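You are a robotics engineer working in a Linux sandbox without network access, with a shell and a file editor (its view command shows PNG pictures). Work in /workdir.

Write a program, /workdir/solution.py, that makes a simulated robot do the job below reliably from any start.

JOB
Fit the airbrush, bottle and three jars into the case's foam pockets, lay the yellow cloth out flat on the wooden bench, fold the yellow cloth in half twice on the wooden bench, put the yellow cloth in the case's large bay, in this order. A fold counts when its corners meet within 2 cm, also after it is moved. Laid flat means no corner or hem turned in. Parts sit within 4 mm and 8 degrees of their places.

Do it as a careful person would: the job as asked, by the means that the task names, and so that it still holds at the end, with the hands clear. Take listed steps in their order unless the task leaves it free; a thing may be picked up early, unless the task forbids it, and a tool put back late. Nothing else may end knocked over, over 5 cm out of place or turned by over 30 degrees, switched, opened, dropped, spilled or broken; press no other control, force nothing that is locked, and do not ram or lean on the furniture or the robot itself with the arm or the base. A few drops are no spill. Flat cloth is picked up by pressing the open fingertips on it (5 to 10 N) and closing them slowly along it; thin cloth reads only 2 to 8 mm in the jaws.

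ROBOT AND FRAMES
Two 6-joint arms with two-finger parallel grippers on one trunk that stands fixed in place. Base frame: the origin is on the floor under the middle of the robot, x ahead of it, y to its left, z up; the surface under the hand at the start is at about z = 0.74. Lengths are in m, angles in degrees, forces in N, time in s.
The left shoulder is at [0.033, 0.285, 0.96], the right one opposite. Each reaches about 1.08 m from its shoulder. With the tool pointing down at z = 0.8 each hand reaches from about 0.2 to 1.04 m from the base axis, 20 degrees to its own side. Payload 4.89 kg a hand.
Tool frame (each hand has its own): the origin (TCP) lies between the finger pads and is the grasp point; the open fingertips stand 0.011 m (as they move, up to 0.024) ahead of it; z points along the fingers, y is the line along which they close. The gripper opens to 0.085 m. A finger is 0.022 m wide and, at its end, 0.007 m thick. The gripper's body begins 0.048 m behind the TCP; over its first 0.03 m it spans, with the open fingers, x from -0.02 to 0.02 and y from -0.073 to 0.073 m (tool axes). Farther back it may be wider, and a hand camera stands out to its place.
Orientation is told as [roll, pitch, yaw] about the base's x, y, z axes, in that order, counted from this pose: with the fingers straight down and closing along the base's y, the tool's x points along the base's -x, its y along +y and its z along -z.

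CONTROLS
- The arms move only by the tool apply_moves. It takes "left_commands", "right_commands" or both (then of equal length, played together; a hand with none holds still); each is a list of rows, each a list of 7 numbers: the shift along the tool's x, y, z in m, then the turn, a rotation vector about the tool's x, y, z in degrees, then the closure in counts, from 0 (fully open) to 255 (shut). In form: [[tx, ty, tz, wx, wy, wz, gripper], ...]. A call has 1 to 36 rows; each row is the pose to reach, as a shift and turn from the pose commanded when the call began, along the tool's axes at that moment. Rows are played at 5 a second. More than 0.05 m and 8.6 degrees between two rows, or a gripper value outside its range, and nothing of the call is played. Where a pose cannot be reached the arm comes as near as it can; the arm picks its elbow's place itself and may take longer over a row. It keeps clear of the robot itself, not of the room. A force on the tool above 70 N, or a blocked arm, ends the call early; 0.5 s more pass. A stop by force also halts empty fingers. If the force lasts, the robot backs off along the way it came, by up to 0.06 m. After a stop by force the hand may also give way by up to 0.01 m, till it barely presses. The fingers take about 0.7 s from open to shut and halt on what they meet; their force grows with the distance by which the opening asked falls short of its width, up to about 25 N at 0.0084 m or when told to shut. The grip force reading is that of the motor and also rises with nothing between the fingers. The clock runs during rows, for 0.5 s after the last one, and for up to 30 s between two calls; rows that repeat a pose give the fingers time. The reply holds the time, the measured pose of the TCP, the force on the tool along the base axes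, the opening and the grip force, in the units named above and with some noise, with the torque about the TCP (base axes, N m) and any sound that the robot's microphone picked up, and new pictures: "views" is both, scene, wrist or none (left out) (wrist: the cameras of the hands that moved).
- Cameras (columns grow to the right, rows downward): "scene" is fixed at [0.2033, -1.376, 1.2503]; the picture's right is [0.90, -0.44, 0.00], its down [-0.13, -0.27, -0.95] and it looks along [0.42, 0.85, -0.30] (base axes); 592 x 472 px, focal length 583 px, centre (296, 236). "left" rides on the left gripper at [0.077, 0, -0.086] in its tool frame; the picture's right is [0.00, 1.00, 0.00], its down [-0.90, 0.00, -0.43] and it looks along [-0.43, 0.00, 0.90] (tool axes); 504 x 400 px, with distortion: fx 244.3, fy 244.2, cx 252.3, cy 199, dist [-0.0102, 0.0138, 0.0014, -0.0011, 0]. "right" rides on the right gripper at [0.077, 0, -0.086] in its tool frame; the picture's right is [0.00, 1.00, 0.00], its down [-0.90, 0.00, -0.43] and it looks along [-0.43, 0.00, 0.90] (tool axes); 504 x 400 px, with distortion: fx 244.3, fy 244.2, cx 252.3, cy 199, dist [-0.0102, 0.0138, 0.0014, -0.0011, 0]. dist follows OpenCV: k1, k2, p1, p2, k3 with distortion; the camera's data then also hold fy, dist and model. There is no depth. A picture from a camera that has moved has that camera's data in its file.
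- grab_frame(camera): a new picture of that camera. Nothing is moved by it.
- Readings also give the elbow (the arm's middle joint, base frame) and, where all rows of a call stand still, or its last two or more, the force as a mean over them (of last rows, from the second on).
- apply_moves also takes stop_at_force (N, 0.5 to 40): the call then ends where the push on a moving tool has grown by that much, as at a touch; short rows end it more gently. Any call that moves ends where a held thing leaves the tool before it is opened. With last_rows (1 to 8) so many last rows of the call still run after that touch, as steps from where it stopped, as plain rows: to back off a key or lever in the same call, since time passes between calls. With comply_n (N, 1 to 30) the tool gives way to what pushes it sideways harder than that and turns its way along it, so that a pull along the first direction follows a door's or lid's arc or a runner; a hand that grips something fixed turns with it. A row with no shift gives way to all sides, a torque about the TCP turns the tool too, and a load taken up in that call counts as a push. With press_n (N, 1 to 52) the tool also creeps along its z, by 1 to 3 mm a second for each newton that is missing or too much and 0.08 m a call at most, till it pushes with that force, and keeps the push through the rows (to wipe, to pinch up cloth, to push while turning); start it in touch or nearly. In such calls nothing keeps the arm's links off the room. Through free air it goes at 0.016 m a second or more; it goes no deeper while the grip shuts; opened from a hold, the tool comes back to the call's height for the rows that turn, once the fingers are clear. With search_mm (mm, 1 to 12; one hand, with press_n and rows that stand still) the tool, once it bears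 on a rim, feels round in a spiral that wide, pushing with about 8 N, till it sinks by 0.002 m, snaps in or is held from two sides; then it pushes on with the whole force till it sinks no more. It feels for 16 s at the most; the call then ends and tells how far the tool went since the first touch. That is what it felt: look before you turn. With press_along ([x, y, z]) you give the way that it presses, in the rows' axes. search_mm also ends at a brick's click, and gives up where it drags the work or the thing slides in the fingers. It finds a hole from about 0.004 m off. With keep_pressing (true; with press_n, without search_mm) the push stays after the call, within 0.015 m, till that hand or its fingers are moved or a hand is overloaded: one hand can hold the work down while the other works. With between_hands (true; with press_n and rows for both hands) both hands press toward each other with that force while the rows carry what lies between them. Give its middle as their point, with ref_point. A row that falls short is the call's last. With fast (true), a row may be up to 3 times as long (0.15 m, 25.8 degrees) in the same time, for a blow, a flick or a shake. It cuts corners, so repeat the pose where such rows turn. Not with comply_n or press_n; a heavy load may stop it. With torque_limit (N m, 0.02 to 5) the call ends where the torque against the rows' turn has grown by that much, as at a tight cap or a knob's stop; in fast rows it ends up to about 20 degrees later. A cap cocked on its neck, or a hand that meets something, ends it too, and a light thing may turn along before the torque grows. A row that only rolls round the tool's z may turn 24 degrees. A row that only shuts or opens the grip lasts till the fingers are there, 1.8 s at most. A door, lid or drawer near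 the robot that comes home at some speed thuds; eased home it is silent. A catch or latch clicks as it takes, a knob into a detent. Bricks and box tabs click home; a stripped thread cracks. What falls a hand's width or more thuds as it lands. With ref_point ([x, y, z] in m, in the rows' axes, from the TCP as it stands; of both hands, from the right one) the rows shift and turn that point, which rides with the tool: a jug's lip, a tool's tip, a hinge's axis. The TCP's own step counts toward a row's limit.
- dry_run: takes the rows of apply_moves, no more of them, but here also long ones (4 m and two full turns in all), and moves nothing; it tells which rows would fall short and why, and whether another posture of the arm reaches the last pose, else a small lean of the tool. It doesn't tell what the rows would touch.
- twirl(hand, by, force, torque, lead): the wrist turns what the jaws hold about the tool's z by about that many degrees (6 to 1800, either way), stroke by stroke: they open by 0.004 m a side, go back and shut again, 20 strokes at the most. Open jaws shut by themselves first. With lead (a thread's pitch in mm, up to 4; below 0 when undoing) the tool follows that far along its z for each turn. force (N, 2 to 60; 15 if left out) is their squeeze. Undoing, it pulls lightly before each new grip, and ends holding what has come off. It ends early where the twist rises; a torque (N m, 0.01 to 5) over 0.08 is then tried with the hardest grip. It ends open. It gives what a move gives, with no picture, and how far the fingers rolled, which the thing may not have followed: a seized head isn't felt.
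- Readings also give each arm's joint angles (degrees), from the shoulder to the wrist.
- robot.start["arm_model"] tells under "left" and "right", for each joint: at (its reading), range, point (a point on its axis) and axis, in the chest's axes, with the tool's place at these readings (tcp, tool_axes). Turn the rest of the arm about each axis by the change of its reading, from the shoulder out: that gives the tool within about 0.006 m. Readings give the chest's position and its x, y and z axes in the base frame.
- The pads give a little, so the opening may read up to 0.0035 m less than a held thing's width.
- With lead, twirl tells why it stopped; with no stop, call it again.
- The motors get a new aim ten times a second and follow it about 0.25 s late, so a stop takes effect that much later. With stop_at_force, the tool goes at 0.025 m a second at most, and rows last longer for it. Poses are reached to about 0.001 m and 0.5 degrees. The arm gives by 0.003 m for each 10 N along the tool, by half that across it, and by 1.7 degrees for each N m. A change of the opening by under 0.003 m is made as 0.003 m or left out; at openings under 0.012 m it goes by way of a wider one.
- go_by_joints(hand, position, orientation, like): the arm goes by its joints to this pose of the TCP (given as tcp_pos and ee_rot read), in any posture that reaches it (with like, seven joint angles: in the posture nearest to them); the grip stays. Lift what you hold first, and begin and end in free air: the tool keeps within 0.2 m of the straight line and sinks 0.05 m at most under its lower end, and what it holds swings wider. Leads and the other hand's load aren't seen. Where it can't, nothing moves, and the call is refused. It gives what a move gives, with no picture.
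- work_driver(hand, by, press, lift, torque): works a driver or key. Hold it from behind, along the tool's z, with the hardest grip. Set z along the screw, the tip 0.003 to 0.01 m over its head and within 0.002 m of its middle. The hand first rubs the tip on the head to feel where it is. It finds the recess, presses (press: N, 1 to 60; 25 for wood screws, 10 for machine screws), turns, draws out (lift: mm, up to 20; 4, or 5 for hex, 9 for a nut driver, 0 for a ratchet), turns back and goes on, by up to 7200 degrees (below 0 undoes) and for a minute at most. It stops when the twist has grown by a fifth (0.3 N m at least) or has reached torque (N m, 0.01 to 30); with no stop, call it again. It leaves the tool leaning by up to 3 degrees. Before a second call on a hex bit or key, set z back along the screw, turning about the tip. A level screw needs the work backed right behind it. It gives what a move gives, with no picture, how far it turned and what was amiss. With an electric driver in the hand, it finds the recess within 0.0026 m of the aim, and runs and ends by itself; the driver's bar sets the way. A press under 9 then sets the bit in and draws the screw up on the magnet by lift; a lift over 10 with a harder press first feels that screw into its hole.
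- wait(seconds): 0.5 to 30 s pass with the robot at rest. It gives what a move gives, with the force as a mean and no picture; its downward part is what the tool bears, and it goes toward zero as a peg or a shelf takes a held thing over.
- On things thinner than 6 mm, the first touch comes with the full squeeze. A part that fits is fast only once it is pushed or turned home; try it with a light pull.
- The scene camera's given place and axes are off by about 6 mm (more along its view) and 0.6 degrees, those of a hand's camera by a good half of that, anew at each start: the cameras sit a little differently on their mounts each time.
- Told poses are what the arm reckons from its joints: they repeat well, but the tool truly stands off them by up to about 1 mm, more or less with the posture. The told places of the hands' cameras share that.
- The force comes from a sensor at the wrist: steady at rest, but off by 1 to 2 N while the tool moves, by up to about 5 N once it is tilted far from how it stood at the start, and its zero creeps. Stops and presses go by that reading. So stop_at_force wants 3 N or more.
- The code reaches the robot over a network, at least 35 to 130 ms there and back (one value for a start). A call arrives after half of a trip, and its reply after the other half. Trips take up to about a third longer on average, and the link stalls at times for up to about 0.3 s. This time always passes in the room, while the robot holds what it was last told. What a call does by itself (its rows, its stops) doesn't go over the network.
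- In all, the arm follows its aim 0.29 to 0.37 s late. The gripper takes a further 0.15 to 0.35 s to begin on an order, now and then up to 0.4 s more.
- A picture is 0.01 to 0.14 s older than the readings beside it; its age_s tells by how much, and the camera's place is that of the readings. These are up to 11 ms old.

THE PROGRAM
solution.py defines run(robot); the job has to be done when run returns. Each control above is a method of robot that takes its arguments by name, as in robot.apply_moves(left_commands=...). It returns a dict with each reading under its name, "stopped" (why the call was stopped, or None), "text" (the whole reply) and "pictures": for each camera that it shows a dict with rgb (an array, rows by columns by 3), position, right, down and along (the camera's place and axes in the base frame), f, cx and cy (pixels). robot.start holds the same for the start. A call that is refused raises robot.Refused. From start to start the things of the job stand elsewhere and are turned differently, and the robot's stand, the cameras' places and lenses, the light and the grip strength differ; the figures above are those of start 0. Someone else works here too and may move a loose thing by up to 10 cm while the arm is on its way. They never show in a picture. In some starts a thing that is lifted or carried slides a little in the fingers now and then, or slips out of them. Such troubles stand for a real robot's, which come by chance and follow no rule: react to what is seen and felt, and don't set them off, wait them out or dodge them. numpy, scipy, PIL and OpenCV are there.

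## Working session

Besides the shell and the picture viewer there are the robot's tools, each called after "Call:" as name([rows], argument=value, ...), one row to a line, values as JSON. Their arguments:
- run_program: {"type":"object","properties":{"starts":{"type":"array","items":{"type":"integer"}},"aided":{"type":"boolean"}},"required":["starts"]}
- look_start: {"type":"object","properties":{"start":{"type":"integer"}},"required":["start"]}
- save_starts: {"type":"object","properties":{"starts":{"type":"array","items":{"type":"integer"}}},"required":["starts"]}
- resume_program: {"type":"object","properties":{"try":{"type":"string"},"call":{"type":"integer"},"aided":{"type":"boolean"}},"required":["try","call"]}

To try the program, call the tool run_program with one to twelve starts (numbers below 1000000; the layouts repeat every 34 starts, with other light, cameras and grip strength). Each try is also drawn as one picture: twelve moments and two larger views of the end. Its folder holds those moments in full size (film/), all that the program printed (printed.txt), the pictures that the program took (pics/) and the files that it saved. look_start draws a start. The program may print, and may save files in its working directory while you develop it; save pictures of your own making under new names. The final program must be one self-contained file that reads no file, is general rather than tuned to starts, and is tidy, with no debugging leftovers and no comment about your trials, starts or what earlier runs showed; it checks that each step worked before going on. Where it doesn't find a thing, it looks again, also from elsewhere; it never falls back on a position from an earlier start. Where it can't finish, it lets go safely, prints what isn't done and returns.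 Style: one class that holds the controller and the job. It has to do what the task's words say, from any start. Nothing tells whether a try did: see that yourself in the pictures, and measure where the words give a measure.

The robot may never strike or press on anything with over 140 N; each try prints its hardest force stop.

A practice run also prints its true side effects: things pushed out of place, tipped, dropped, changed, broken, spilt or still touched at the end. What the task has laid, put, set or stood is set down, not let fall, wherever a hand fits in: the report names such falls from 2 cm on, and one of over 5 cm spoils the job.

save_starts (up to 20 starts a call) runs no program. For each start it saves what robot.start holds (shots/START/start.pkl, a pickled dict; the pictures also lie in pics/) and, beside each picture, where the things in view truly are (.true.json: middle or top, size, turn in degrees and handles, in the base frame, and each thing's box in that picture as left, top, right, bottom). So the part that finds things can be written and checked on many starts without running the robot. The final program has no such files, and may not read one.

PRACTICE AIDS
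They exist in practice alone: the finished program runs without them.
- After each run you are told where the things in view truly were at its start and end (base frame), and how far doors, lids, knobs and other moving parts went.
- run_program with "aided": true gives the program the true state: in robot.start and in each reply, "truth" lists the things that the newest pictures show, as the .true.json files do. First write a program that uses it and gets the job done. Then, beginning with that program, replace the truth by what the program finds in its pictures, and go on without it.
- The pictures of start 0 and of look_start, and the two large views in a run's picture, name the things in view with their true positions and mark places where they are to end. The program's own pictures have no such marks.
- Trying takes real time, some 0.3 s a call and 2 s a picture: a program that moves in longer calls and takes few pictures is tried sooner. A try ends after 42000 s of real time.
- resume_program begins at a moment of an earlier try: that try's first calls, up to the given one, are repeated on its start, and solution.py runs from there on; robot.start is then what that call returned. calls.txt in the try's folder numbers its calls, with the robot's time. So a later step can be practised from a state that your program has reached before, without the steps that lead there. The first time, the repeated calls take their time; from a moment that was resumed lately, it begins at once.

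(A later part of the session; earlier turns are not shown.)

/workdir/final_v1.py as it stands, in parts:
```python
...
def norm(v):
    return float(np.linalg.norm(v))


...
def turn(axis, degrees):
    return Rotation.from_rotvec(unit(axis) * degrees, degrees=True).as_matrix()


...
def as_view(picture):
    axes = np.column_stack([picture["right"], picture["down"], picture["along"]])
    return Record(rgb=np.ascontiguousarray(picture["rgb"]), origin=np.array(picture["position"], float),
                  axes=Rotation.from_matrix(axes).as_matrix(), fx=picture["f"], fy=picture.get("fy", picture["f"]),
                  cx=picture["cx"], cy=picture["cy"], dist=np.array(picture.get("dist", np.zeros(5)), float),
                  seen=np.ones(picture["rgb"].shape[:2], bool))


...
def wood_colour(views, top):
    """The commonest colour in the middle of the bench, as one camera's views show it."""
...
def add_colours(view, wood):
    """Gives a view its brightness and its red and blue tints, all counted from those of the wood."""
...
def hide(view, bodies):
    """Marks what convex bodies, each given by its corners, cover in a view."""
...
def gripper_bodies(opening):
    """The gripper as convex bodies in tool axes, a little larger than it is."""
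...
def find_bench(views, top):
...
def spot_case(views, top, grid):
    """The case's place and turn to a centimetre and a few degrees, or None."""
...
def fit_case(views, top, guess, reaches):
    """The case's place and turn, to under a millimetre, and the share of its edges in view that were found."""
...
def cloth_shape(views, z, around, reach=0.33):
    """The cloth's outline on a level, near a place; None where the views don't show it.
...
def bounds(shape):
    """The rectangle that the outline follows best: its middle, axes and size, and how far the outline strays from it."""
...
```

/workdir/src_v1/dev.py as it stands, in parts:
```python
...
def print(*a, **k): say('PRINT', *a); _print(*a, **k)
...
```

View /workdir/v/a.png

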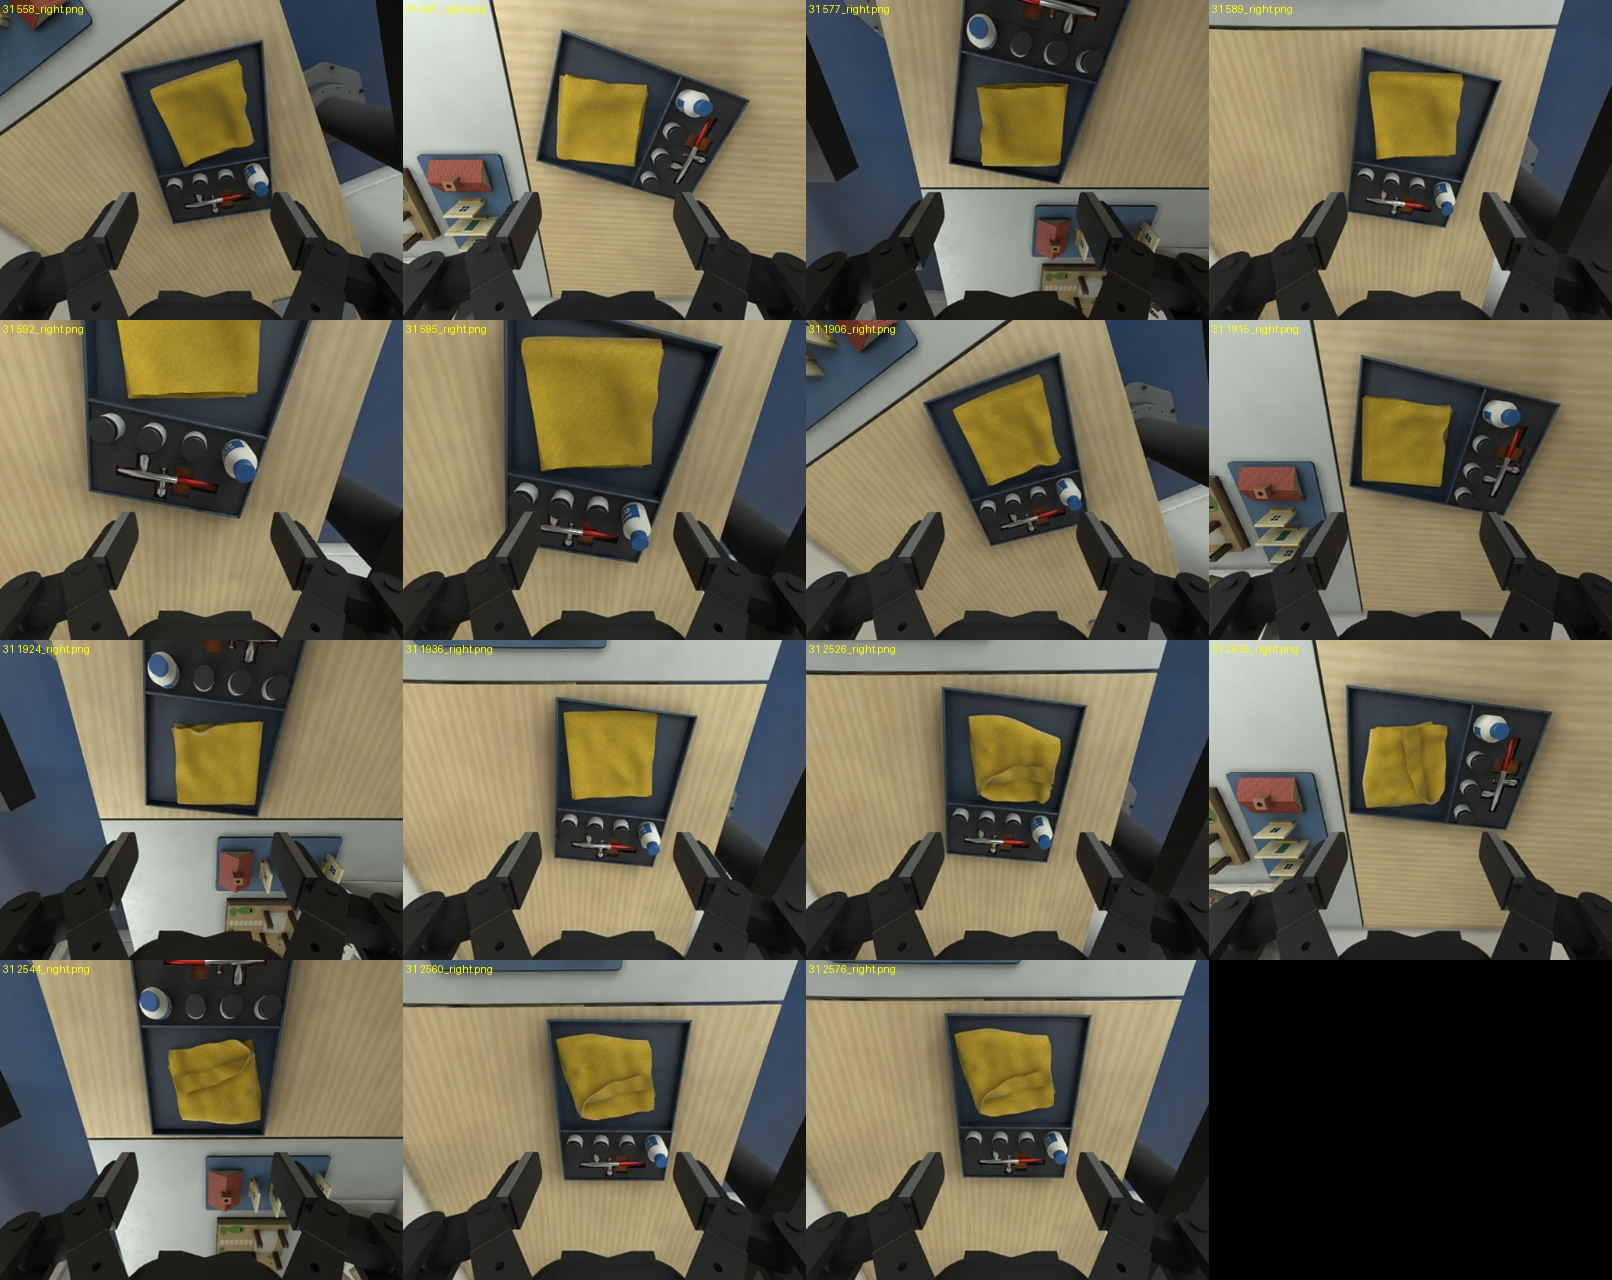

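```bash
cd /workdir; sed -n 80,109p src/08_things.py; cat src/05_camera.py | head -41; sed -n 1,56p src/06_colour.py; grep -n "^def " src/09_shape.py src/07_edges.py src/09_parts.py
```

```text
def case_outline(eye):
    """The edges, seen from the eye, where the case meets the bench and the foam meets the pockets' floors."""
    corners = np.array([(-1, -1), (1, -1), (1, 1), (-1, 1)]) * CASE_SIZE[:2] / 2
    circles = [[(x, y) + radius * toward(-a)[:2] / 0.994 for a in range(0, 360, 15)] for x, y, radius in ROUND_POCKETS]
    points, ways = [], []
    for loop, step, low, high in [(corners, 0.008, 0, CASE_SIZE[2])] + [(p, 0.004, POCKET_FLOOR, FOAM_TOP) for p in circles + [AIRBRUSH_POCKET]]:
        loop = np.c_[loop, np.zeros(len(loop))]
        p, w = along_lines(np.stack([loop, np.roll(loop, -1, axis=0)], axis=1), step)
        p[:, 2] = np.where(((eye - p) * np.cross(w, UP)).sum(axis=1) > 0, low, high)
        points.append(p)
        ways.append(w)
    return np.vstack(points), np.vstack(ways)


def fit_case(views, top, guess, reaches):
    """The case's place and turn, to under a millimetre, and the share of its edges in view that were found."""
    frame = lambda x: (np.array([x[0], x[1], top]), turn(UP, x[2]))
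    p, R = frame(guess)
    outlines = [case_outline(R.T @ (view.origin - p)) for view in views]
    images = [np.where(view.seen, cv2.GaussianBlur(view.rgb[..., 0] - view.rgb[..., 2].astype(np.float32), (0, 0), 0.6), np.nan) for view in views]

    def model(x):
        p, R = frame(x)
        return [(view, image, p + points @ R.T, ways @ R.T) for view, image, (points, ways) in zip(views, images, outlines)]

    fit = fit_edges(model, guess, [0.01, 0.01, 4], reaches, faint=4)
    in_view = sum((sample(view.seen, project(view, points)) > 0.99).sum() for view, _, points, _ in model(fit.numbers))
    return fit.numbers, fit.hits.sum() / (in_view + 20)


def project(view, points):
    """Pixels of points given in the base frame."""
    q = (np.asarray(points, float) - view.origin) @ view.axes
    depth = np.maximum(q[..., 2], 1e-3)
    x, y = np.clip(q[..., 0] / depth, -3, 3), np.clip(q[..., 1] / depth, -3, 3)
    k1, k2, p1, p2, k3 = view.dist
    r2 = x * x + y * y
    gain = 1 + r2 * (k1 + r2 * (k2 + r2 * k3))
    return np.stack([view.fx * (x * gain + 2 * p1 * x * y + p2 * (r2 + 2 * x * x)) + view.cx,
                     view.fy * (y * gain + p1 * (r2 + 2 * y * y) + 2 * p2 * x * y) + view.cy], axis=-1)


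def rays(view, pixels):
    """Unit directions, in the base frame, that pixels look along."""
    pixels = np.asarray(pixels, float)
    matrix = np.array([[view.fx, 0, view.cx], [0, view.fy, view.cy], [0, 0, 1]])
    flat = cv2.undistortPoints(pixels.reshape(-1, 1, 2), matrix, view.dist).reshape(-1, 2)
    d = np.c_[flat, np.ones(len(flat))] @ view.axes.T
    return (d / np.linalg.norm(d, axis=1, keepdims=True)).reshape(pixels.shape[:-1] + (3,))


def on_plane(view, pixels, z):
    d = rays(view, pixels)
    return view.origin + d * ((z - view.origin[2]) / np.minimum(d[..., 2:], -1e-3))


def meet(origins, directions):
    """The point nearest to several rays, and its mean distance from them."""
    across = [np.eye(3) - np.outer(d, d) for d in directions]
    point = np.linalg.lstsq(np.vstack(across), np.concatenate([a @ o for a, o in zip(across, origins)]), rcond=None)[0]
    return point, float(np.mean([norm(a @ (point - o)) for a, o in zip(across, origins)]))


def as_view(picture):
    axes = np.column_stack([picture["right"], picture["down"], picture["along"]])
    return Record(rgb=np.ascontiguousarray(picture["rgb"]), origin=np.array(picture["position"], float),
                  axes=Rotation.from_matrix(axes).as_matrix(), fx=picture["f"], fy=picture.get("fy", picture["f"]),
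                  cx=picture["cx"], cy=picture["cy"], dist=np.array(picture.get("dist", np.zeros(5)), float),
                  seen=np.ones(picture["rgb"].shape[:2], bool))


def tints(view):
    """A view's red and blue tints and its brightness."""
    soft = cv2.GaussianBlur(view.rgb.astype(np.float32), (0, 0), 0.8) + 2
    return np.log(soft[..., 0] / soft[..., 1]), np.log(soft[..., 2] / soft[..., 1]), soft[..., 1]


def wood_colour(views, top):
    """The commonest colour in the middle of the bench, as one camera's views show it."""
    points = np.mgrid[0.47:1.0:0.005, -0.35:0.52:0.005, top:top + 1].reshape(3, -1).T
    found = []
    for view in views:
        pixels = project(view, points)
        found.append(np.column_stack([sample(image, pixels[sample(view.seen, pixels) > 0.99]) for image in tints(view)]))
    found = np.vstack(found)
    found = found[found[:, 2] > 0.6 * np.percentile(found[:, 2], 85)]
    like = lambda colour: (np.abs(found[:, :2] - colour[:2]) < [0.06, 0.1]).all(axis=1)
    return np.median(found[max(map(like, found[::1 + len(found) // 60]), key=np.sum)], axis=0)


def add_colours(view, wood):
    """Gives a view its brightness and its red and blue tints, all counted from those of the wood."""
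    red, blue, light = tints(view)
    view.red, view.blue = red - wood[0], blue - wood[1]
    woody = tinted(view, "wood") > 0.7
    view.exposure = float(np.median(light[woody])) if woody.sum() > 5000 else wood[2]
    view.light = light / view.exposure
    return view


def tinted(view, name):
    """How well each pixel has a tint, from 0 to 1."""
    red, blue, red_spread, blue_spread = {
        "wood": (0, 0, 0.08, 0.15), "grey": (-0.14, 0.27, 0.12, 0.17), "blue": (-0.7, 0.73, 0.38, 0.32),
        "red": (1.3, 0.05, 0.75, 0.4), "orange": (0.48, -0.5, 0.27, 0.42), "case": (-0.3, 0.47, 0.16, 0.16),
        "teal": (-0.62, 0.3, 0.33, 0.15)}[name]
    return np.exp(-(((view.red - red) / red_spread) ** 2 + ((view.blue - blue) / blue_spread) ** 2) ** 2)


def hide(view, bodies):
    """Marks what convex bodies, each given by its corners, cover in a view."""
    cover = np.zeros(view.seen.shape, np.uint8)
    for corners in bodies:
        if np.min((corners - view.origin) @ view.axes[:, 2]) > 0.01:
            cv2.fillConvexPoly(cover, cv2.convexHull(np.clip(project(view, corners), -3000, 3000).astype(np.int32)), 1)
    view.seen &= cover == 0


def gripper_bodies(opening):
    """The gripper as convex bodies in tool axes, a little larger than it is."""
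    half, ahead = max(opening, 0) / 2, finger_reach(opening)
    block = lambda x, ys, zs: np.array(list(itertools.product((-x, x), ys, zs)))
    pad = block(0.0125, (half - 0.0015, half + 0.0145), (ahead - 0.04, ahead + 0.0015))
    link = np.vstack([block(0.021, (half + 0.002, half + 0.034), (ahead - 0.05, ahead - 0.042)), block(0.021, (0.004, 0.05), (-0.068,))])
    palm = np.vstack([block(0.013, (-0.016, 0.016), (-0.048,)), block(0.03, (-0.03, 0.03), (-0.066,))])
    return [palm] + [body * [1, side, 1] for body in (pad, link) for side in (1, -1)]

src/09_shape.py:1:def yellowness(view):
src/09_shape.py:9:def cloth_shape(views, z, around, reach=0.33):
src/09_shape.py:26:def tips(shape):
src/09_shape.py:45:def bounds(shape):
src/09_shape.py:58:def nearest_side(box, way):
src/09_shape.py:64:def corner_of(shape, a, b):
src/09_shape.py:70:def hanging_tip(views, rise):
src/09_shape.py:97:def roughness(tip):
src/09_shape.py:101:def sides(shape):
src/09_shape.py:119:def crossings(shape, point, way):
src/09_shape.py:126:def neat(shape, folds, slack):
src/09_shape.py:135:def rim_of(corners):
src/09_shape.py:141:def oblong(behind, length, width):
src/09_shape.py:145:def squared(pose, line):
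src/09_shape.py:150:def moved(stands, shift):
src/09_shape.py:154:def on_edge(edge, R, out, lean, opening=0.0):
src/07_edges.py:1:def along_lines(lines, step):
src/07_edges.py:11:def edge_normals(view, points, ways):
src/07_edges.py:18:def edges_near(image, pixels, normals, reach, signed=True):
src/07_edges.py:30:def fit_edges(model, guess, spread, reaches, faint, signed=True):
src/07_edges.py:55:def remounted(view, error):
src/07_edges.py:61:def mount_error(views):
src/07_edges.py:77:def in_tool_axes(view, pose):
src/09_parts.py:1:def solid(origin, axis, *profile):
src/09_parts.py:34:def part_outline(kind, eye):
src/09_parts.py:70:def add_marks(view):
src/09_parts.py:83:def pick(image, pixels):
src/09_parts.py:90:def part_scores(kind, views, places, R):
src/09_parts.py:108:def right_colours(kind, views, p, R):
src/09_parts.py:127:def mark_spots(kind, view, top):
src/09_parts.py:140:def resting_turns(kind):
src/09_parts.py:149:def refine_part(kind, views, p, R, spread=(0.004, 0.004, 0.004, 2.0)):
src/09_parts.py:169:def seated(index, case):
src/09_parts.py:176:def middle_of(part):
src/09_parts.py:180:def lying(part):
src/09_parts.py:184:def part_box(part):
src/09_parts.py:193:def part_bodies(part):
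src/09_parts.py:199:def find_parts(kind, views, top, wanted):
src/09_parts.py:226:def distinct(parts):
```

```bash
cd /workdir; cat src/09_parts.py | sed -n 1,234p
```

```text
def solid(origin, axis, *profile):
    """A body of revolution; each row of the profile gives a height and a radius, in mm, and the colour from there on."""
    axis = np.array(axis, float)
    first = unit(np.cross(axis, [0.3, 0.5, 0.8]))
    return Record(origin=np.array(origin) / 1000, axes=np.column_stack([first, np.cross(axis, first), axis]),
                  profile=np.array([row[:2] for row in profile]) / 1000, colours=[row[2] for row in profile])


JAR = Record(name="jar", mark="dark", mark_at=np.array([0, 0, 0.042]), mark_size=0.024, radius=0.016, length=0.046,
             grip_at=np.array([0, 0, 0.02]), hang=0.048, solids=[
    solid((0, 0, 0), UP, (0, 0, "white"), (0, 13.5, "white"), (3, 16, "white"), (33, 16, "white"), (36, 15.3, "dark"),
          (45.2, 15.3, "dark"), (46, 14.5, "dark"), (46, 0, None))])
BOTTLE = Record(name="bottle", mark="blue", mark_at=np.array([0, 0, 0.078]), mark_size=0.02, radius=0.0195, length=0.084,
                grip_at=np.array([0, 0, 0.036]), hang=0.062, solids=[
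    solid((0, 0, 0), UP, (0, 0, "white"), (0, 16.5, "white"), (3, 19.5, "label"), (55, 19.5, "white"), (68.5, 11, "blue"),
          (83.2, 11, "blue"), (84, 10.2, "blue"), (84, 0, None))])
AIRBRUSH = Record(name="airbrush", mark="red", mark_at=np.array([0.042, 0, 0]), mark_size=0.03, radius=0.007, length=0.15,
                  grip_at=np.array([0.022, 0, 0]), hang=0.032, solids=[
    solid((0, 0, 0), (1, 0, 0), (-75, 0, "chrome"), (-75, 2, "chrome"), (-52, 6.2, "chrome"), (14.5, 6.2, "red"), (35, 5.9, "red"),
          (57, 4.6, "red"), (74, 2.6, "red"), (75, 0, None)),
    solid((-37.3, 0, 0), (0, 1, 0), (6, 3.3, "chrome"), (21, 7.2, "chrome"), (33, 7.2, "chrome"), (33, 0, None)),
    solid((-7.3, 0, 0), (0, -1, 0), (6, 4.8, "chrome"), (16, 4.8, "chrome"), (16, 7, "chrome"), (25.5, 7, "chrome"),
          (25.5, 3.7, "chrome"), (32, 3.7, "chrome"), (32, 0, None))])
KINDS = (AIRBRUSH, BOTTLE, JAR)
# On the dark foam a jar is known by its white body, and one that stands on its lid by its white bottom.
JAR_ON_FOAM = Record(**{**vars(JAR), "mark": "white", "mark_at": np.array([0, 0, 0.017]), "mark_size": 0.03})
JAR_ON_HEAD = Record(**{**vars(JAR_ON_FOAM), "mark_at": np.zeros(3), "solids": [
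    solid((0, 0, 0), UP, (0, 0, "white"), (0, 13.5, "white"), (2.5, 16, "chrome"), (36, 16, "dark"), (46, 15, "dark"), (46, 0, None))]})
PLACES = [(AIRBRUSH, np.array([-0.005, -0.1296, POCKET_FLOOR + AIRBRUSH.radius]))] + [
    (JAR if k else BOTTLE, np.array([x, y, POCKET_FLOOR])) for k, (x, y, _) in enumerate(ROUND_POCKETS)]
RING = np.array([toward(a) for a in range(0, 360, 15)])


def part_outline(kind, eye):
    """The edges of a part that are seen from the eye, by colour: points, and ways that have the colour on their right."""
    found = []
    for body in kind.solids:
        e = body.axes.T @ (eye - body.origin)
        (h, r), runs = body.profile.T, np.diff(body.profile, axis=0)
        bands = runs / np.linalg.norm(runs, axis=1, keepdims=True)
        faces = bands[:, :1] * (RING @ e - r[:-1, None]) - bands[:, 1:] * (e[2] - h[:-1, None]) > 0
        edges = []
        for k, (up, out) in enumerate(bands):
            for end, other, sign in ((k, k - 1, 1), (k + 1, k + 1, -1)):
                if 0 <= other < len(bands):
                    border = body.colours[other] != body.colours[k] and "label" not in (body.colours[other], body.colours[k])
                    ring = RING[faces[k] & (~faces[other] | border)][::1 if r[end] > 0.01 else 2]
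                    edges.append((k, r[end] * ring + h[end] * UP, ring[:, [1, 0, 2]] * [-1, 1, 0], sign * (out * ring + up * UP)))
            cosine = (up * r[k] + out * (e[2] - h[k])) / max(up * norm(e[:2]), 1e-9)
            count = int(runs[k, 0] / 0.003)
            if count and abs(cosine) < 1:
                t = (np.arange(count)[:, None] + 0.5) / count
                for side in (1, -1):
                    ray = toward(heading(e) + side * np.degrees(np.arccos(cosine)))
                    edges.append((k, (r[k] + t * runs[k, 1]) * ray + (h[k] + t * runs[k, 0]) * UP,
                                  np.tile(out * ray + up * UP, (count, 1)), np.tile(out * UP - up * ray, (count, 1))))
        points, ways, inward = (np.vstack([edge[n] for edge in edges]) for n in (1, 2, 3))
        ways *= np.sign((np.cross(points - e, ways) * inward).sum(axis=1, keepdims=True))
        found.append((body.origin + points @ body.axes.T, ways @ body.axes.T,
                      np.concatenate([np.full(len(edge[1]), body.colours[edge[0]], "U6") for edge in edges])))
    points, ways, colours = (np.concatenate(column) for column in zip(*found))
    sight = points[:, None] + np.arange(0.004, 0.08, 0.004)[:, None] * unit(eye - points.mean(axis=0))
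    clear = np.ones(len(points), bool)
    for body in kind.solids:
        x, y, z = ((sight - body.origin) @ body.axes).T
        clear &= ~(np.hypot(x, y) < np.interp(z, *body.profile.T, left=0, right=0) - 0.0015).any(axis=0)
    return {colour: (points[clear & (colours == colour)], ways[clear & (colours == colour)]) for colour in np.unique(colours[clear])}


def add_marks(view):
    """Gives a view, for each of the parts' colours, an image that is high on it, and one that tells where it may be."""
    if not hasattr(view, "marks"):
        red, green, blue = (cv2.GaussianBlur(view.rgb.astype(np.float32), (0, 0), 0.6) / view.exposure).transpose(2, 0, 1)
        grey = tinted(view, "grey") ** 0.3
        pale, bluish = 0.7 * green + 1.3 * (view.blue - view.red), np.clip(view.blue - view.red - 0.47, 0, 0.3)
        marks = {"dark": (-1.5 * (green + bluish), cv2.dilate(grey * (view.light < 0.62), disc(2))), "white": (blue, grey * (view.light > 0.45)),
                 "chrome": (pale, grey), "label": (pale, (view.blue - view.red > 0.15) * 1.0),
                 "blue": (1.3 * (blue - red), tinted(view, "blue") ** 0.3), "red": (1.5 * (red - green), tinted(view, "red") ** 0.3)}
        view.marks = {name: (np.where(view.seen, level, np.nan), likely) for name, (level, likely) in marks.items()}
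    return view


def pick(image, pixels):
    """The image's values at the nearest pixels; NaN outside it."""
    column, row = np.moveaxis(np.rint(pixels).astype(int), -1, 0)
    inside = (row >= 0) & (row < image.shape[0]) & (column >= 0) & (column < image.shape[1])
    return np.where(inside, image[row * inside, column * inside], np.nan)


def part_scores(kind, views, places, R):
    """How well the views show a part, turned as given, at each of several places; 1 at best."""
    sums, counts = {}, {}
    for view in views:
        middle = places.mean(axis=0)
        wide = max(1.5, 0.002 * view.fx / norm(view.origin - middle))
        for colour, (points, ways) in part_outline(kind, R.T @ (view.origin - middle)).items():
            level, likely = view.marks[colour]
            across = wide * edge_normals(view, middle + points @ R.T, ways @ R.T)[1]
            pixels = project(view, places[:, None] + points @ R.T)
            step = pick(level, pixels + across) - pick(level, pixels - across)
            good = np.clip((np.abs(step) if colour == "chrome" else step) / 0.2, -0.5, 1) * pick(likely, pixels + across)
            length = np.linalg.norm(np.cross(ways @ R.T, unit(view.origin - middle)), axis=1) ** 2
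            sums[colour] = sums.get(colour, 0) + np.nansum(good * length, axis=1)
            counts[colour] = counts.get(colour, 0) + np.isfinite(good) @ length
    return (sum(sums.values()) / (sum(counts.values()) + 6) + sums.get(kind.mark, 0) / (counts.get(kind.mark, 0) + 3)) / 2


def right_colours(kind, views, p, R):
    """How well a part's upper faces show their colours in the views, from 0 to 1."""
    tests = {"dark": lambda view: (tinted(view, "grey") > 0.2) & (view.light < 0.62),
             "white": lambda view: (tinted(view, "grey") > 0.05) & (view.light > 0.8),
             "blue": lambda view: tinted(view, "blue") > 0.05, "red": lambda view: view.red > 0.3}
    found = {}
    for body in kind.solids:
        for (h, r), (up, out), colour in zip(body.profile, np.diff(body.profile, axis=0), body.colours):
            normals = (up * RING - out * UP) @ (R @ body.axes).T / np.hypot(up, out)
            if colour in tests and np.hypot(up, out) > 0.006:
                for view, share in itertools.product(views, (0.35, 0.5, 0.65)):
                    points = p + (body.origin + ((r + share * out) * RING + (h + share * up) * UP) @ body.axes.T) @ R.T
                    pixels = project(view, points[(normals[:, 2] > 0.6) & (normals @ unit(view.origin - p) > 0.6)])
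                    pixels = pixels[pick(view.seen, pixels) == 1]
                    colours = Record(**{name: pick(getattr(view, name), pixels) for name in ("red", "blue", "light")})
                    found.setdefault(colour, []).extend(tests[colour](colours))
    return float(np.clip(min([2.5 * np.mean(hits) - 0.6 for hits in found.values() if hits], default=1), 0, 1))


def mark_spots(kind, view, top):
    """Pixels at which a view shows a patch like the part's lid, cap or handle, the most telling first."""
    if kind.mark in ("dark", "white"):
        image = tinted(view, "grey") ** 0.5 * np.clip((0.62 - view.light if kind.mark == "dark" else view.light - 0.7) / 0.25, 0, 1)
    else:
        image = tinted(view, kind.mark)
    size = 0.3 * kind.mark_size * view.fx / (view.origin[2] - top)
    image = (image * view.seen).astype(np.float32)
    blobs = cv2.GaussianBlur(image, (0, 0), 0.7 * size) - cv2.GaussianBlur(image, (0, 0), 2.2 * size)
    peaks = np.argwhere((blobs > 0.08) & (blobs == ndimage.maximum_filter(blobs, int(4 * size) | 1)))
    return peaks[np.argsort(-blobs[tuple(peaks.T)])][:, ::-1].astype(float)


def resting_turns(kind):
    """The ways in which a part may rest, each with the height of its origin over what it rests on."""
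    if kind is AIRBRUSH:
        return [(turn(UP, yaw) @ turn([1, 0, 0], roll), kind.radius) for yaw in range(0, 360, 6) for roll in (0, 180)]
    if kind is JAR_ON_HEAD:
        return [(turn([0, 1, 0], 180), kind.length)]
    return [(turn(UP, yaw) @ turn([0, 1, 0], 90), kind.radius) for yaw in range(0, 360, 10)] + [(np.eye(3), 0.0)]


def refine_part(kind, views, p, R, spread=(0.004, 0.004, 0.004, 2.0)):
    """Fits a part's pose to the edges in the views."""
    centre = kind.mark_at / 2
    for reaches in ((4, 2), (2, 2)):
        outlines = [(view, part_outline(kind, R.T @ (view.origin - p))) for view in views]
        middle, axes = p + R @ centre, R

        def pose(x):
            turned = Rotation.from_rotvec(x[3:], degrees=True).as_matrix() @ axes
            return middle + x[:3] - turned @ centre, turned

        def model(x):
            q, S = pose(x)
            return [(view, view.marks[colour][0], q + points @ S.T, ways @ S.T)
                    for view, outline in outlines for colour, (points, ways) in outline.items()]

        p, R = pose(fit_edges(model, np.zeros(6), [*spread, spread[3], 6.0], reaches, faint=0.05).numbers)
    return Record(kind=kind, model=kind, p=p, R=R, score=float(part_scores(kind, views, p[None], R)[0]) * right_colours(kind, views, p, R))


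def seated(index, case):
    """A part as it would sit in one of the case's pockets."""
    kind, place = PLACES[index]
    p, R = placed(case, (place, np.eye(3)))
    return Record(kind=kind, p=p, R=R)


def middle_of(part):
    return part.p + part.R[:, 2] * (0 if part.kind is AIRBRUSH else part.kind.length / 2)


def lying(part):
    return part.kind is not AIRBRUSH and abs(part.R[2, 2]) < 0.7


def part_box(part):
    kind, middle = part.kind, middle_of(part)
    if kind is AIRBRUSH:
        return box_at(middle, heading(part.R[:, 0]), (kind.length, 0.066), middle[2] + kind.radius, 0.02)
    if lying(part):
        return box_at(middle, heading(part.R[:, 2]), (kind.length, 2 * kind.radius), middle[2] + kind.radius, 0.005)
    return box_at(middle, 0, (2 * kind.radius,) * 2, middle[2] + kind.length / 2, kind.radius)


def part_bodies(part):
    """A part as convex bodies, a little larger than it is."""
    return [part.p + (body.origin + np.vstack([(r + 0.002) * RING + h * UP for h, r in body.profile]) @ body.axes.T) @ part.R.T
            for body in part.kind.solids]


def find_parts(kind, views, top, wanted):
    """All parts of a kind that the views show at places that are wanted, the surest first."""
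    views = [add_marks(view) for view in views]
    around = np.stack(np.mgrid[-3:4, -3:4, 0:1], axis=-1).reshape(-1, 3) * (0.003 if kind is AIRBRUSH else 0.002)
    parts = []
    for view in views:
        spots = [px for px in mark_spots(kind, view, top) if wanted(on_plane(view, px, top + 0.03))][:8]
        for pixel in spots:
            if any(norm(project(view, part.p + part.R @ kind.mark_at) - pixel) < 6 and part.score > 0.6 for part in parts):
                continue
            guesses = []
            for R, height in resting_turns(kind):
                mark = on_plane(view, pixel, top + 0.004 + height + (R @ kind.mark_at)[2])
                scores = part_scores(kind, [view], mark - R @ kind.mark_at + around, R)
                guesses.append((scores.max(), mark + around[scores.argmax()], R))
            best = None
            for _, mark, R in sorted(guesses, key=lambda guess: -guess[0])[:3] + guesses[-1:]:
                line = (view.origin - mark) / (view.origin[2] - mark[2])
                places = (mark - R @ kind.mark_at + np.arange(-0.004, 0.046, 0.003)[:, None, None] * line + around[::2] / 2).reshape(-1, 3)
                scores = part_scores(kind, views, places, R) - 0.5 * (places[:, 2] - places[:, 2].min())
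                if best is None or scores.max() > best[0]:
                    best = (scores.max(), places[scores.argmax()], R)
            if best[0] > 0.25:
                parts.append(refine_part(kind, views, *best[1:]))
    return distinct(parts)


def distinct(parts):
    """The parts that are sure enough and not in the place of a surer one, the surest first."""
    kept = []
    for part in sorted(parts, key=lambda part: -part.score):
        if part.score > 0.5 and all(outside(part_box(other), middle_of(part)) > 0.008 for other in kept):
            kept.append(part)
    return kept
```

```bash
cd /workdir; nproc; cat > tools/casetrack.py <<'E'
import sys,glob,os,json,importlib.util,numpy as np
from PIL import Image
from multiprocessing import Pool
spec=importlib.util.spec_from_file_location('s','final_v1.py'); S=importlib.util.module_from_spec(spec); spec.loader.exec_module(S)
def load(f):
    d=json.load(open(f)); d['rgb']=np.array(Image.open(f[:-5]+'.png').convert('RGB')); v=S.as_view(d)
    T=v.axes@np.array([[0,1,0],[-0.904,0,-0.428],[-0.428,0,0.904]]); v.tcp=v.origin-T@[0.077,0,-0.086]; v.T=T
    S.hide(v,[v.tcp+b@T.T for b in S.gripper_bodies(0.085)]); return v
def views_of(run):
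    return sorted(((int(os.path.basename(f).split('_')[0]),f) for f in glob.glob(f'runs/{run}/pics/*.json') if 'scene' not in f))
def woods(fs):
    return {h:S.wood_colour([load(f) for n,f in fs if h in f and n>0][:3],0.74) for h in ('left','right')}
def job(s):
    run='066_start%s'%s; fs=views_of(run); w=woods(fs); out=[]
    col=lambda f:S.add_colours(load(f),w['left' if 'left' in f else 'right'])
    grid=np.moveaxis(np.mgrid[0.2:1.1:0.005,-0.62:0.7:0.005],0,-1)
    vs=[col(f) for n,f in fs if n>0][:14]; b=S.find_bench(vs,0.74); g=S.spot_case(vs,0.74,b.grid)
    case=S.fit_case(vs,0.74,g,(6,4,2,2))[0]
    for n,f in fs:
        d=json.load(open(f))
        if n<100 or abs(d['position'][2]-0.74-0.386)>0.025: continue
        v=col(f)
        bay=np.array([*case[:2],0.744])+S.turn(S.UP,case[2])@S.BAY_MIDDLE*[1,1,0]
        if np.linalg.norm((v.tcp-bay)[:2])>0.11: continue
        sh=S.cloth_shape([v],0.746,bay)
        if sh is None or np.linalg.norm((sh.middle-bay)[:2])>0.07: continue
        S.hide(v,[sh.rim[::5]])
        best=max((S.fit_case([v],0.74,case+np.array([dx,dy,da]),(12,6,3,2)) for dx,dy,da in [(0,0,0),(0,0,5),(0,0,-5),(.015,0,0),(-.015,0,0),(0,.015,0),(0,-.015,0)]),key=lambda t:t[1])
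        old=case; case=np.array(best[0]); R=S.turn(S.UP,case[2]); 
        loc=((sh.rim-[*case[:2],0.74])@R-S.BAY_MIDDLE)[:,:2]*1000
        gaps=[116+loc[:,0].min(),116-loc[:,0].max(),102+loc[:,1].min(),102-loc[:,1].max()]
        out.append(f"  {n:5d} sh {best[1]:.2f} moved {np.round((case-old)[:2]@R[:2,:2]*1000)} {case[2]-old[2]:5.1f}  gaps {np.round(gaps).astype(int)} size {np.round(S.bounds(sh).size*1000)}")
    return f'== {s}\n'+'\n'.join(out)
if __name__=='__main__':
    with Pool(4) as p: print('\n'.join(p.map(job,sys.argv[1:])))
E
timeout 280 python3 tools/casetrack.py 24 26 27 28 29 30 31 32 33 189
```

```text
2
== 24
    702 sh 0.36 moved [ 5. -4.]  -0.4  gaps [22 10 11 32] size [165. 154.]
    711 sh 0.18 moved [27.  9.]  -5.8  gaps [21 16 19 21] size [161. 153.]
    721 sh 0.34 moved [ 9. 15.]  -5.0  gaps [25 22 11 30] size [159. 151.]
   1429 sh 0.35 moved [2. 3.]   0.4  gaps [29 31  3 18] size [161. 166.]
   1438 sh 0.34 moved [5. 5.]   0.1  gaps [35  6  1  6] size [166. 167.]
   1447 sh 0.36 moved [16.  8.]  -6.4  gaps [35  1  9 -1] size [168. 166.]
   1459 sh 0.38 moved [0. 0.]  -0.0  gaps [29  7  6  1] size [169. 166.]
   1484 sh 0.37 moved [ 3. -0.]  -0.1  gaps [29  8  6  1] size [168. 167.]
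   1496 sh 0.37 moved [-3.  0.]   0.1  gaps [26 11  4  3] size [169. 167.]
== 26

== 27
    479 sh 0.45 moved [2. 3.]  -0.1  gaps [18 40 11 15] size [156. 173.]
    489 sh 0.48 moved [-0. -0.]  -0.0  gaps [47  6 13  7] size [165. 176.]
    498 sh 0.44 moved [22. 15.]  -5.8  gaps [47 -1 14  2] size [167. 177.]
   1457 sh 0.44 moved [-4. 12.]   2.5  gaps [16 44  8 25] size [156. 169.]
   1466 sh 0.40 moved [1. 1.]   0.1  gaps [51  6 20  6] size [164. 168.]
   1476 sh 0.46 moved [21. 15.]  -5.4  gaps [53  1 23  1] size [165. 169.]
   1488 sh 0.40 moved [0. 0.]   0.1  gaps [49  4 21  3] size [167. 169.]
   1513 sh 0.38 moved [-1. -5.]  -0.1  gaps [47  8 21  4] size [167. 169.]
   1525 sh 0.40 moved [1. 5.]   0.1  gaps [48  4 22  3] size [167. 169.]
== 28
   1252 sh 0.41 moved [ 1. -0.]  -0.1  gaps [36 22 17 20] size [162. 165.]
   1261 sh 0.41 moved [-0.  0.]   0.0  gaps [ 8 41  5 24] size [167. 165.]
   1270 sh 0.36 moved [-34.   2.]   2.9  gaps [ 2 43  2 24] size [168. 165.]
   1280 sh 0.38 moved [-1. -0.]   0.1  gaps [ 4 40  3 23] size [167. 165.]
   1292 sh 0.41 moved [1. 0.]  -0.0  gaps [ 5 40  3 23] size [167. 165.]
   1318 sh 0.42 moved [-1.  0.]   0.0  gaps [ 5 40  3 23] size [167. 165.]
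   1330 sh 0.42 moved [ 1. -0.]  -0.1  gaps [ 6 39  3 23] size [167. 165.]
== 29
    609 sh 0.30 moved [0. 5.]  -1.6  gaps [21 34 15 25] size [162. 159.]
    618 sh 0.28 moved [-1.  5.]  -0.3  gaps [35 20 12 27] size [161. 154.]
    621 sh 0.30 moved [ 1. -5.]   0.2  gaps [34 18 17 22] size [161. 154.]
   1049 sh 0.28 moved [-4. -0.]  -0.1  gaps [22 42 10 33] size [156. 156.]
   1059 sh 0.32 moved [5. 3.]   0.4  gaps [46  1  1 37] size [157. 157.]
   1068 sh 0.22 moved [19. 14.]  -7.2  gaps [47 -1  7 30] size [157. 156.]
   1570 sh 0.27 moved [ 3. -0.]  -0.4  gaps [24 38 15 21] size [153. 165.]
   1579 sh 0.33 moved [1. 2.]   0.3  gaps [49  5  8 15] size [158. 165.]
   1588 sh 0.23 moved [18. 16.]  -5.9  gaps [48 -1 17  9] size [162. 165.]
   1600 sh 0.25 moved [4. 0.]  -0.7  gaps [42  6 18  9] size [164. 164.]
   1625 sh 0.28 moved [ 0. -2.]  -0.1  gaps [42  8 18  9] size [163. 164.]
   1637 sh 0.26 moved [-0.  2.]   0.2  gaps [42  6 18  9] size [164. 164.]
== 30
   1397 sh 0.17 moved [ 2. 13.]  -0.5  gaps [ 29  35  37 -12] size [157. 163.]
   1406 sh 0.25 moved [-6. 25.]  -0.1  gaps [12 43 15  5] size [159. 163.]
   1415 sh 0.22 moved [-19.  11.]   4.9  gaps [ 5 41 12  2] size [163. 164.]
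   1428 sh 0.24 moved [ 1. 13.]  -0.7  gaps [ 4 39 -1 10] size [164. 164.]
   1453 sh 0.21 moved [-3. -7.]   0.8  gaps [ 8 35  5  9] size [165. 164.]
   1465 sh 0.25 moved [-0.  6.]   0.4  gaps [10 36  1 11] size [164. 164.]
== 31
    558 sh 0.31 moved [10.  7.]  -1.4  gaps [30 27 -1 20] size [164. 158.]
    567 sh 0.32 moved [-4. -1.]   0.4  gaps [ 8 33  3 10] size [163. 165.]
    577 sh 0.28 moved [-26.  11.]   6.0  gaps [ 5 34 13 -2] size [165. 164.]
    589 sh 0.36 moved [6. 3.]  -0.1  gaps [ 8 29  3  6] size [167. 165.]
   1906 sh 0.32 moved [ 0. -1.]  -0.2  gaps [33 29  7 20] size [169. 164.]
   1915 sh 0.30 moved [-4. -3.]   0.5  gaps [ 9 42 16  4] size [165. 166.]
   1924 sh 0.25 moved [-23.  13.]   5.1  gaps [ 2 46 24  0] size [165. 162.]
   1936 sh 0.36 moved [7. 4.]   0.1  gaps [ 6 38 12  6] size [167. 168.]
   2526 sh 0.31 moved [0. 1.]  -0.1  gaps [36 20 -1 36] size [162. 166.]
   2535 sh 0.33 moved [-5. -5.]   0.4  gaps [ 7 38 11 25] size [160. 164.]
   2544 sh 0.26 moved [-24.  11.]   5.8  gaps [ 3 40 22 15] size [164. 163.]
   2560 sh 0.37 moved [6. 2.]   0.3  gaps [ 5 38 12 22] size [163. 166.]
   2576 sh 0.37 moved [0. 2.]  -0.4  gaps [ 3 38 11 25] size [163. 165.]
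== 32

== 33
    750 sh 0.38 moved [-3. -2.]   0.1  gaps [34 29 17 16] size [164. 152.]
    759 sh 0.42 moved [4. 4.]  -0.0  gaps [52  7 14  6] size [166. 158.]
    768 sh 0.42 moved [19. 11.]  -5.9  gaps [49  0 20 -1] size [165. 165.]
    780 sh 0.38 moved [3. 2.]  -0.0  gaps [41  6 16  2] size [165. 165.]
   1017 sh 0.45 moved [-3.  5.]  -0.0  gaps [36 25 20 12] size [168. 156.]
   1026 sh 0.47 moved [0. 0.]   0.0  gaps [14 47 10 17] size [168. 161.]
   1030 sh 0.46 moved [-0.  0.]  -0.0  gaps [15 47 11 17] size [168. 160.]
   1042 sh 0.40 moved [ 3. -4.]   0.0  gaps [14 43 13 13] size [167. 165.]
== 189
   1485 sh 0.29 moved [-1. -0.]  -0.2  gaps [24 24 -2 26] size [173. 169.]
   1494 sh 0.28 moved [-0. -0.]   0.0  gaps [ 4 50  3 11] size [172. 170.]
   1503 sh 0.26 moved [-23.  12.]   4.3  gaps [-2 54  6  0] size [175. 168.]
   1906 sh 0.31 moved [1. 5.]   0.0  gaps [35 18 12 23] size [159. 160.]
   1915 sh 0.26 moved [-0. -4.]   0.1  gaps [10 41 18 21] size [164. 154.]
   1918 sh 0.29 moved [-3. -0.]   0.1  gaps [13 37 18 21] size [164. 154.]
   2432 sh 0.30 moved [4. 5.]  -0.2  gaps [27 25 -4 21] size [162. 167.]
   2441 sh 0.24 moved [-4. -4.]   0.1  gaps [13 39  9 16] size [167. 160.]
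   2444 sh 0.27 moved [ 0. -0.]   0.1  gaps [13 39  8 16] size [167. 160.]
   2788 sh 0.31 moved [4. 5.]  -0.2  gaps [20 18  1  5] size [168. 184.]
   2797 sh 0.27 moved [-1. -4.]   0.3  gaps [ 7 26  8 -9] size [175. 186.]
   2800 sh 0.28 moved [-4. -0.]  -0.2  gaps [10 22  8 -7] size [175. 187.]
   2803 sh 0.28 moved [-0. -0.]   0.0  gaps [10 21  7 -8] size [175. 188.]
```

View /workdir/runs/066_start25/film.png

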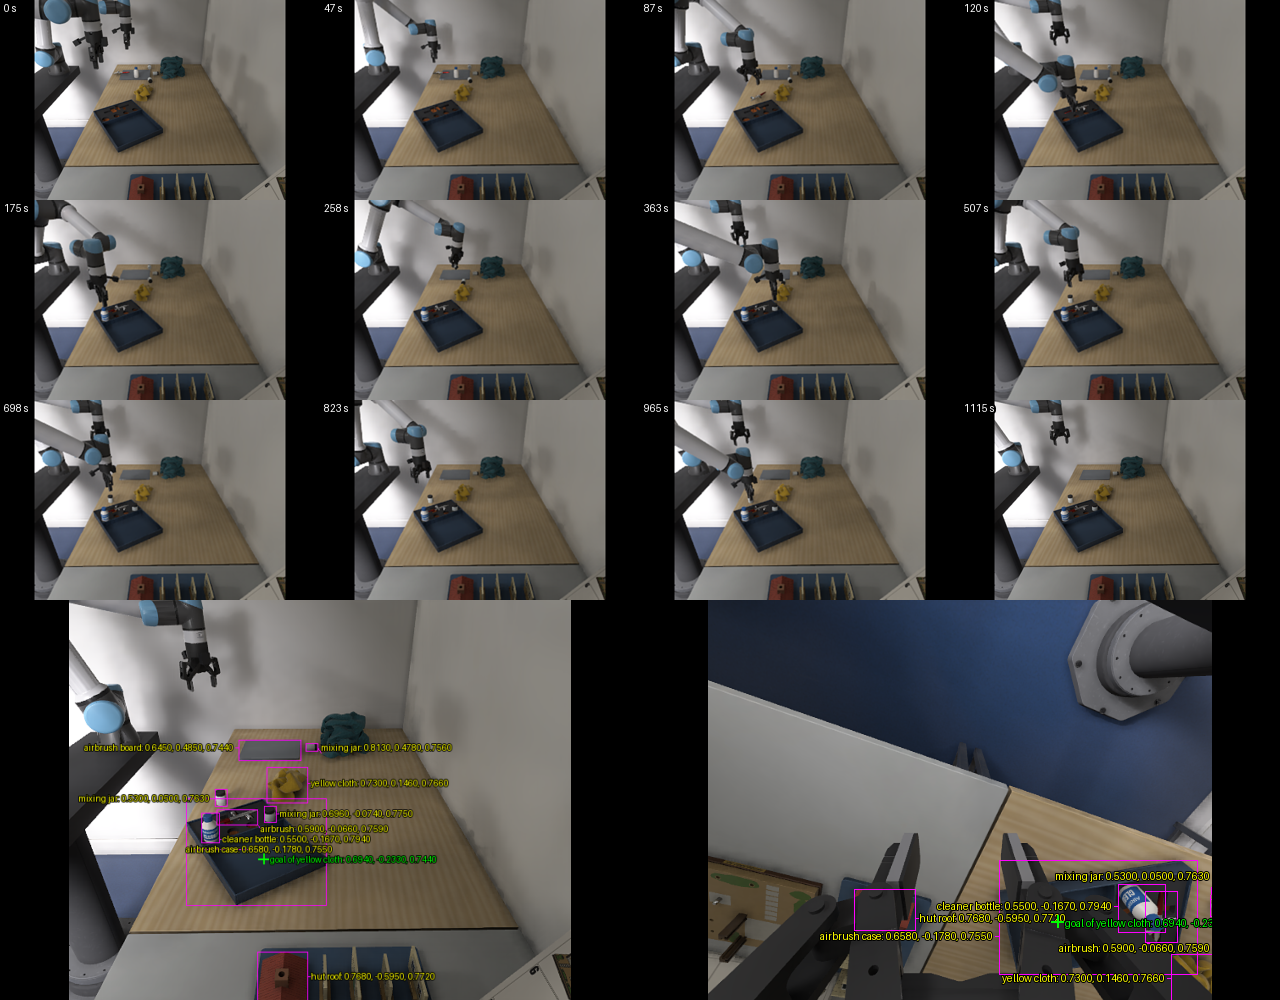

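View /workdir/runs/066_start179/film.png

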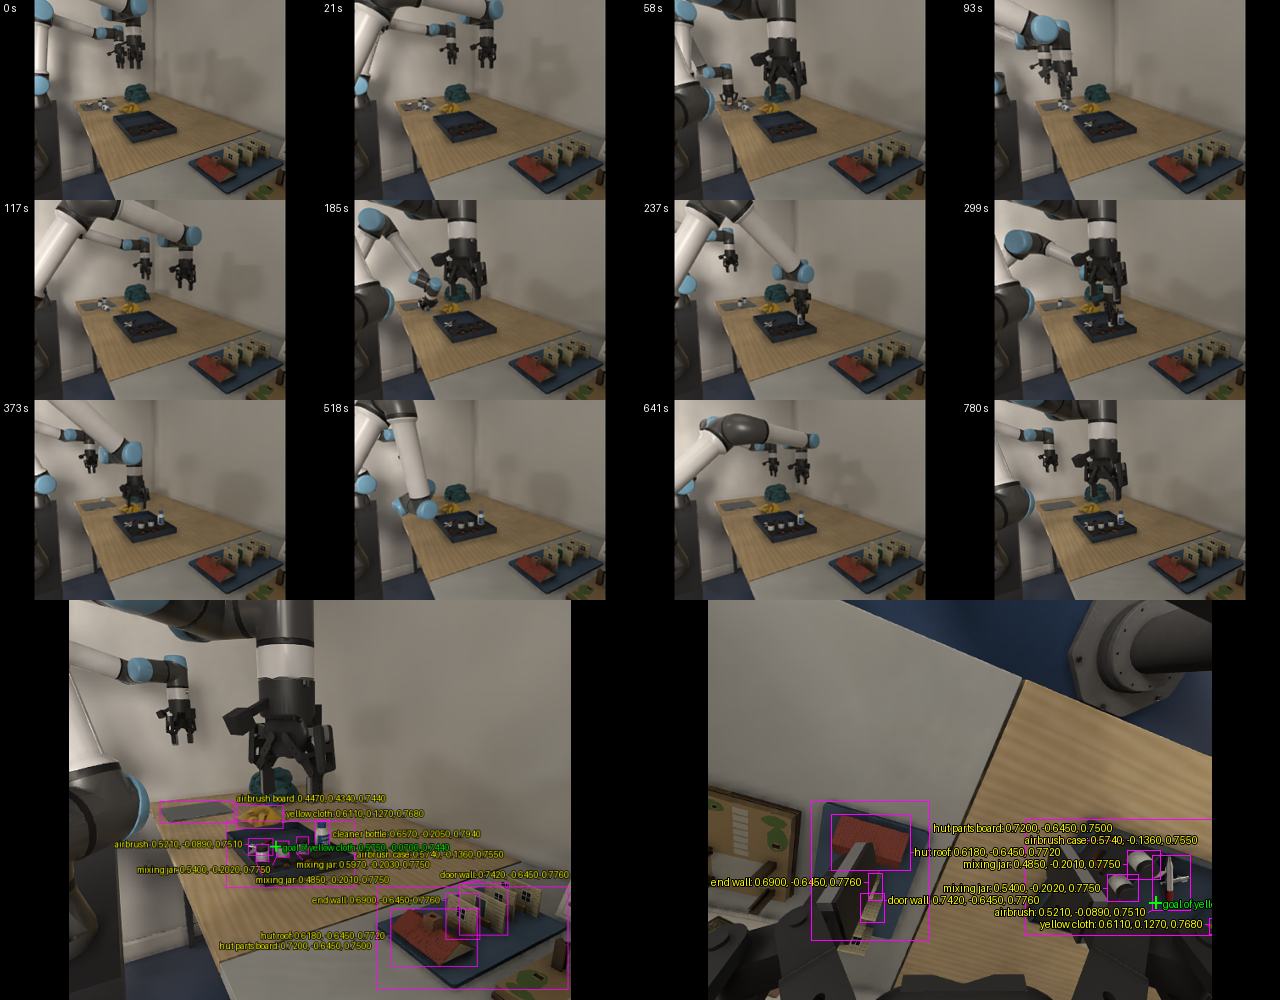

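Call:
save_starts(starts=[24,25,26,27,28,29,30,31,32,33])

```text
shots/24: start.pkl, pics/000_scene.true.json, pics/000_right.true.json, pics/000_left.true.json
shots/25: start.pkl, pics/000_scene.true.json, pics/000_right.true.json, pics/000_left.true.json
shots/26: start.pkl, pics/000_scene.true.json, pics/000_right.true.json, pics/000_left.true.json
shots/27: start.pkl, pics/000_scene.true.json, pics/000_right.true.json, pics/000_left.true.json
shots/28: start.pkl, pics/000_scene.true.json, pics/000_right.true.json, pics/000_left.true.json
shots/29: start.pkl, pics/000_scene.true.json, pics/000_right.true.json, pics/000_left.true.json
shots/30: start.pkl, pics/000_scene.true.json, pics/000_right.true.json, pics/000_left.true.json
shots/31: start.pkl, pics/000_scene.true.json, pics/000_right.true.json, pics/000_left.true.json
shots/32: start.pkl, pics/000_scene.true.json, pics/000_right.true.json, pics/000_left.true.json
shots/33: start.pkl, pics/000_scene.true.json, pics/000_right.true.json, pics/000_left.true.json
```

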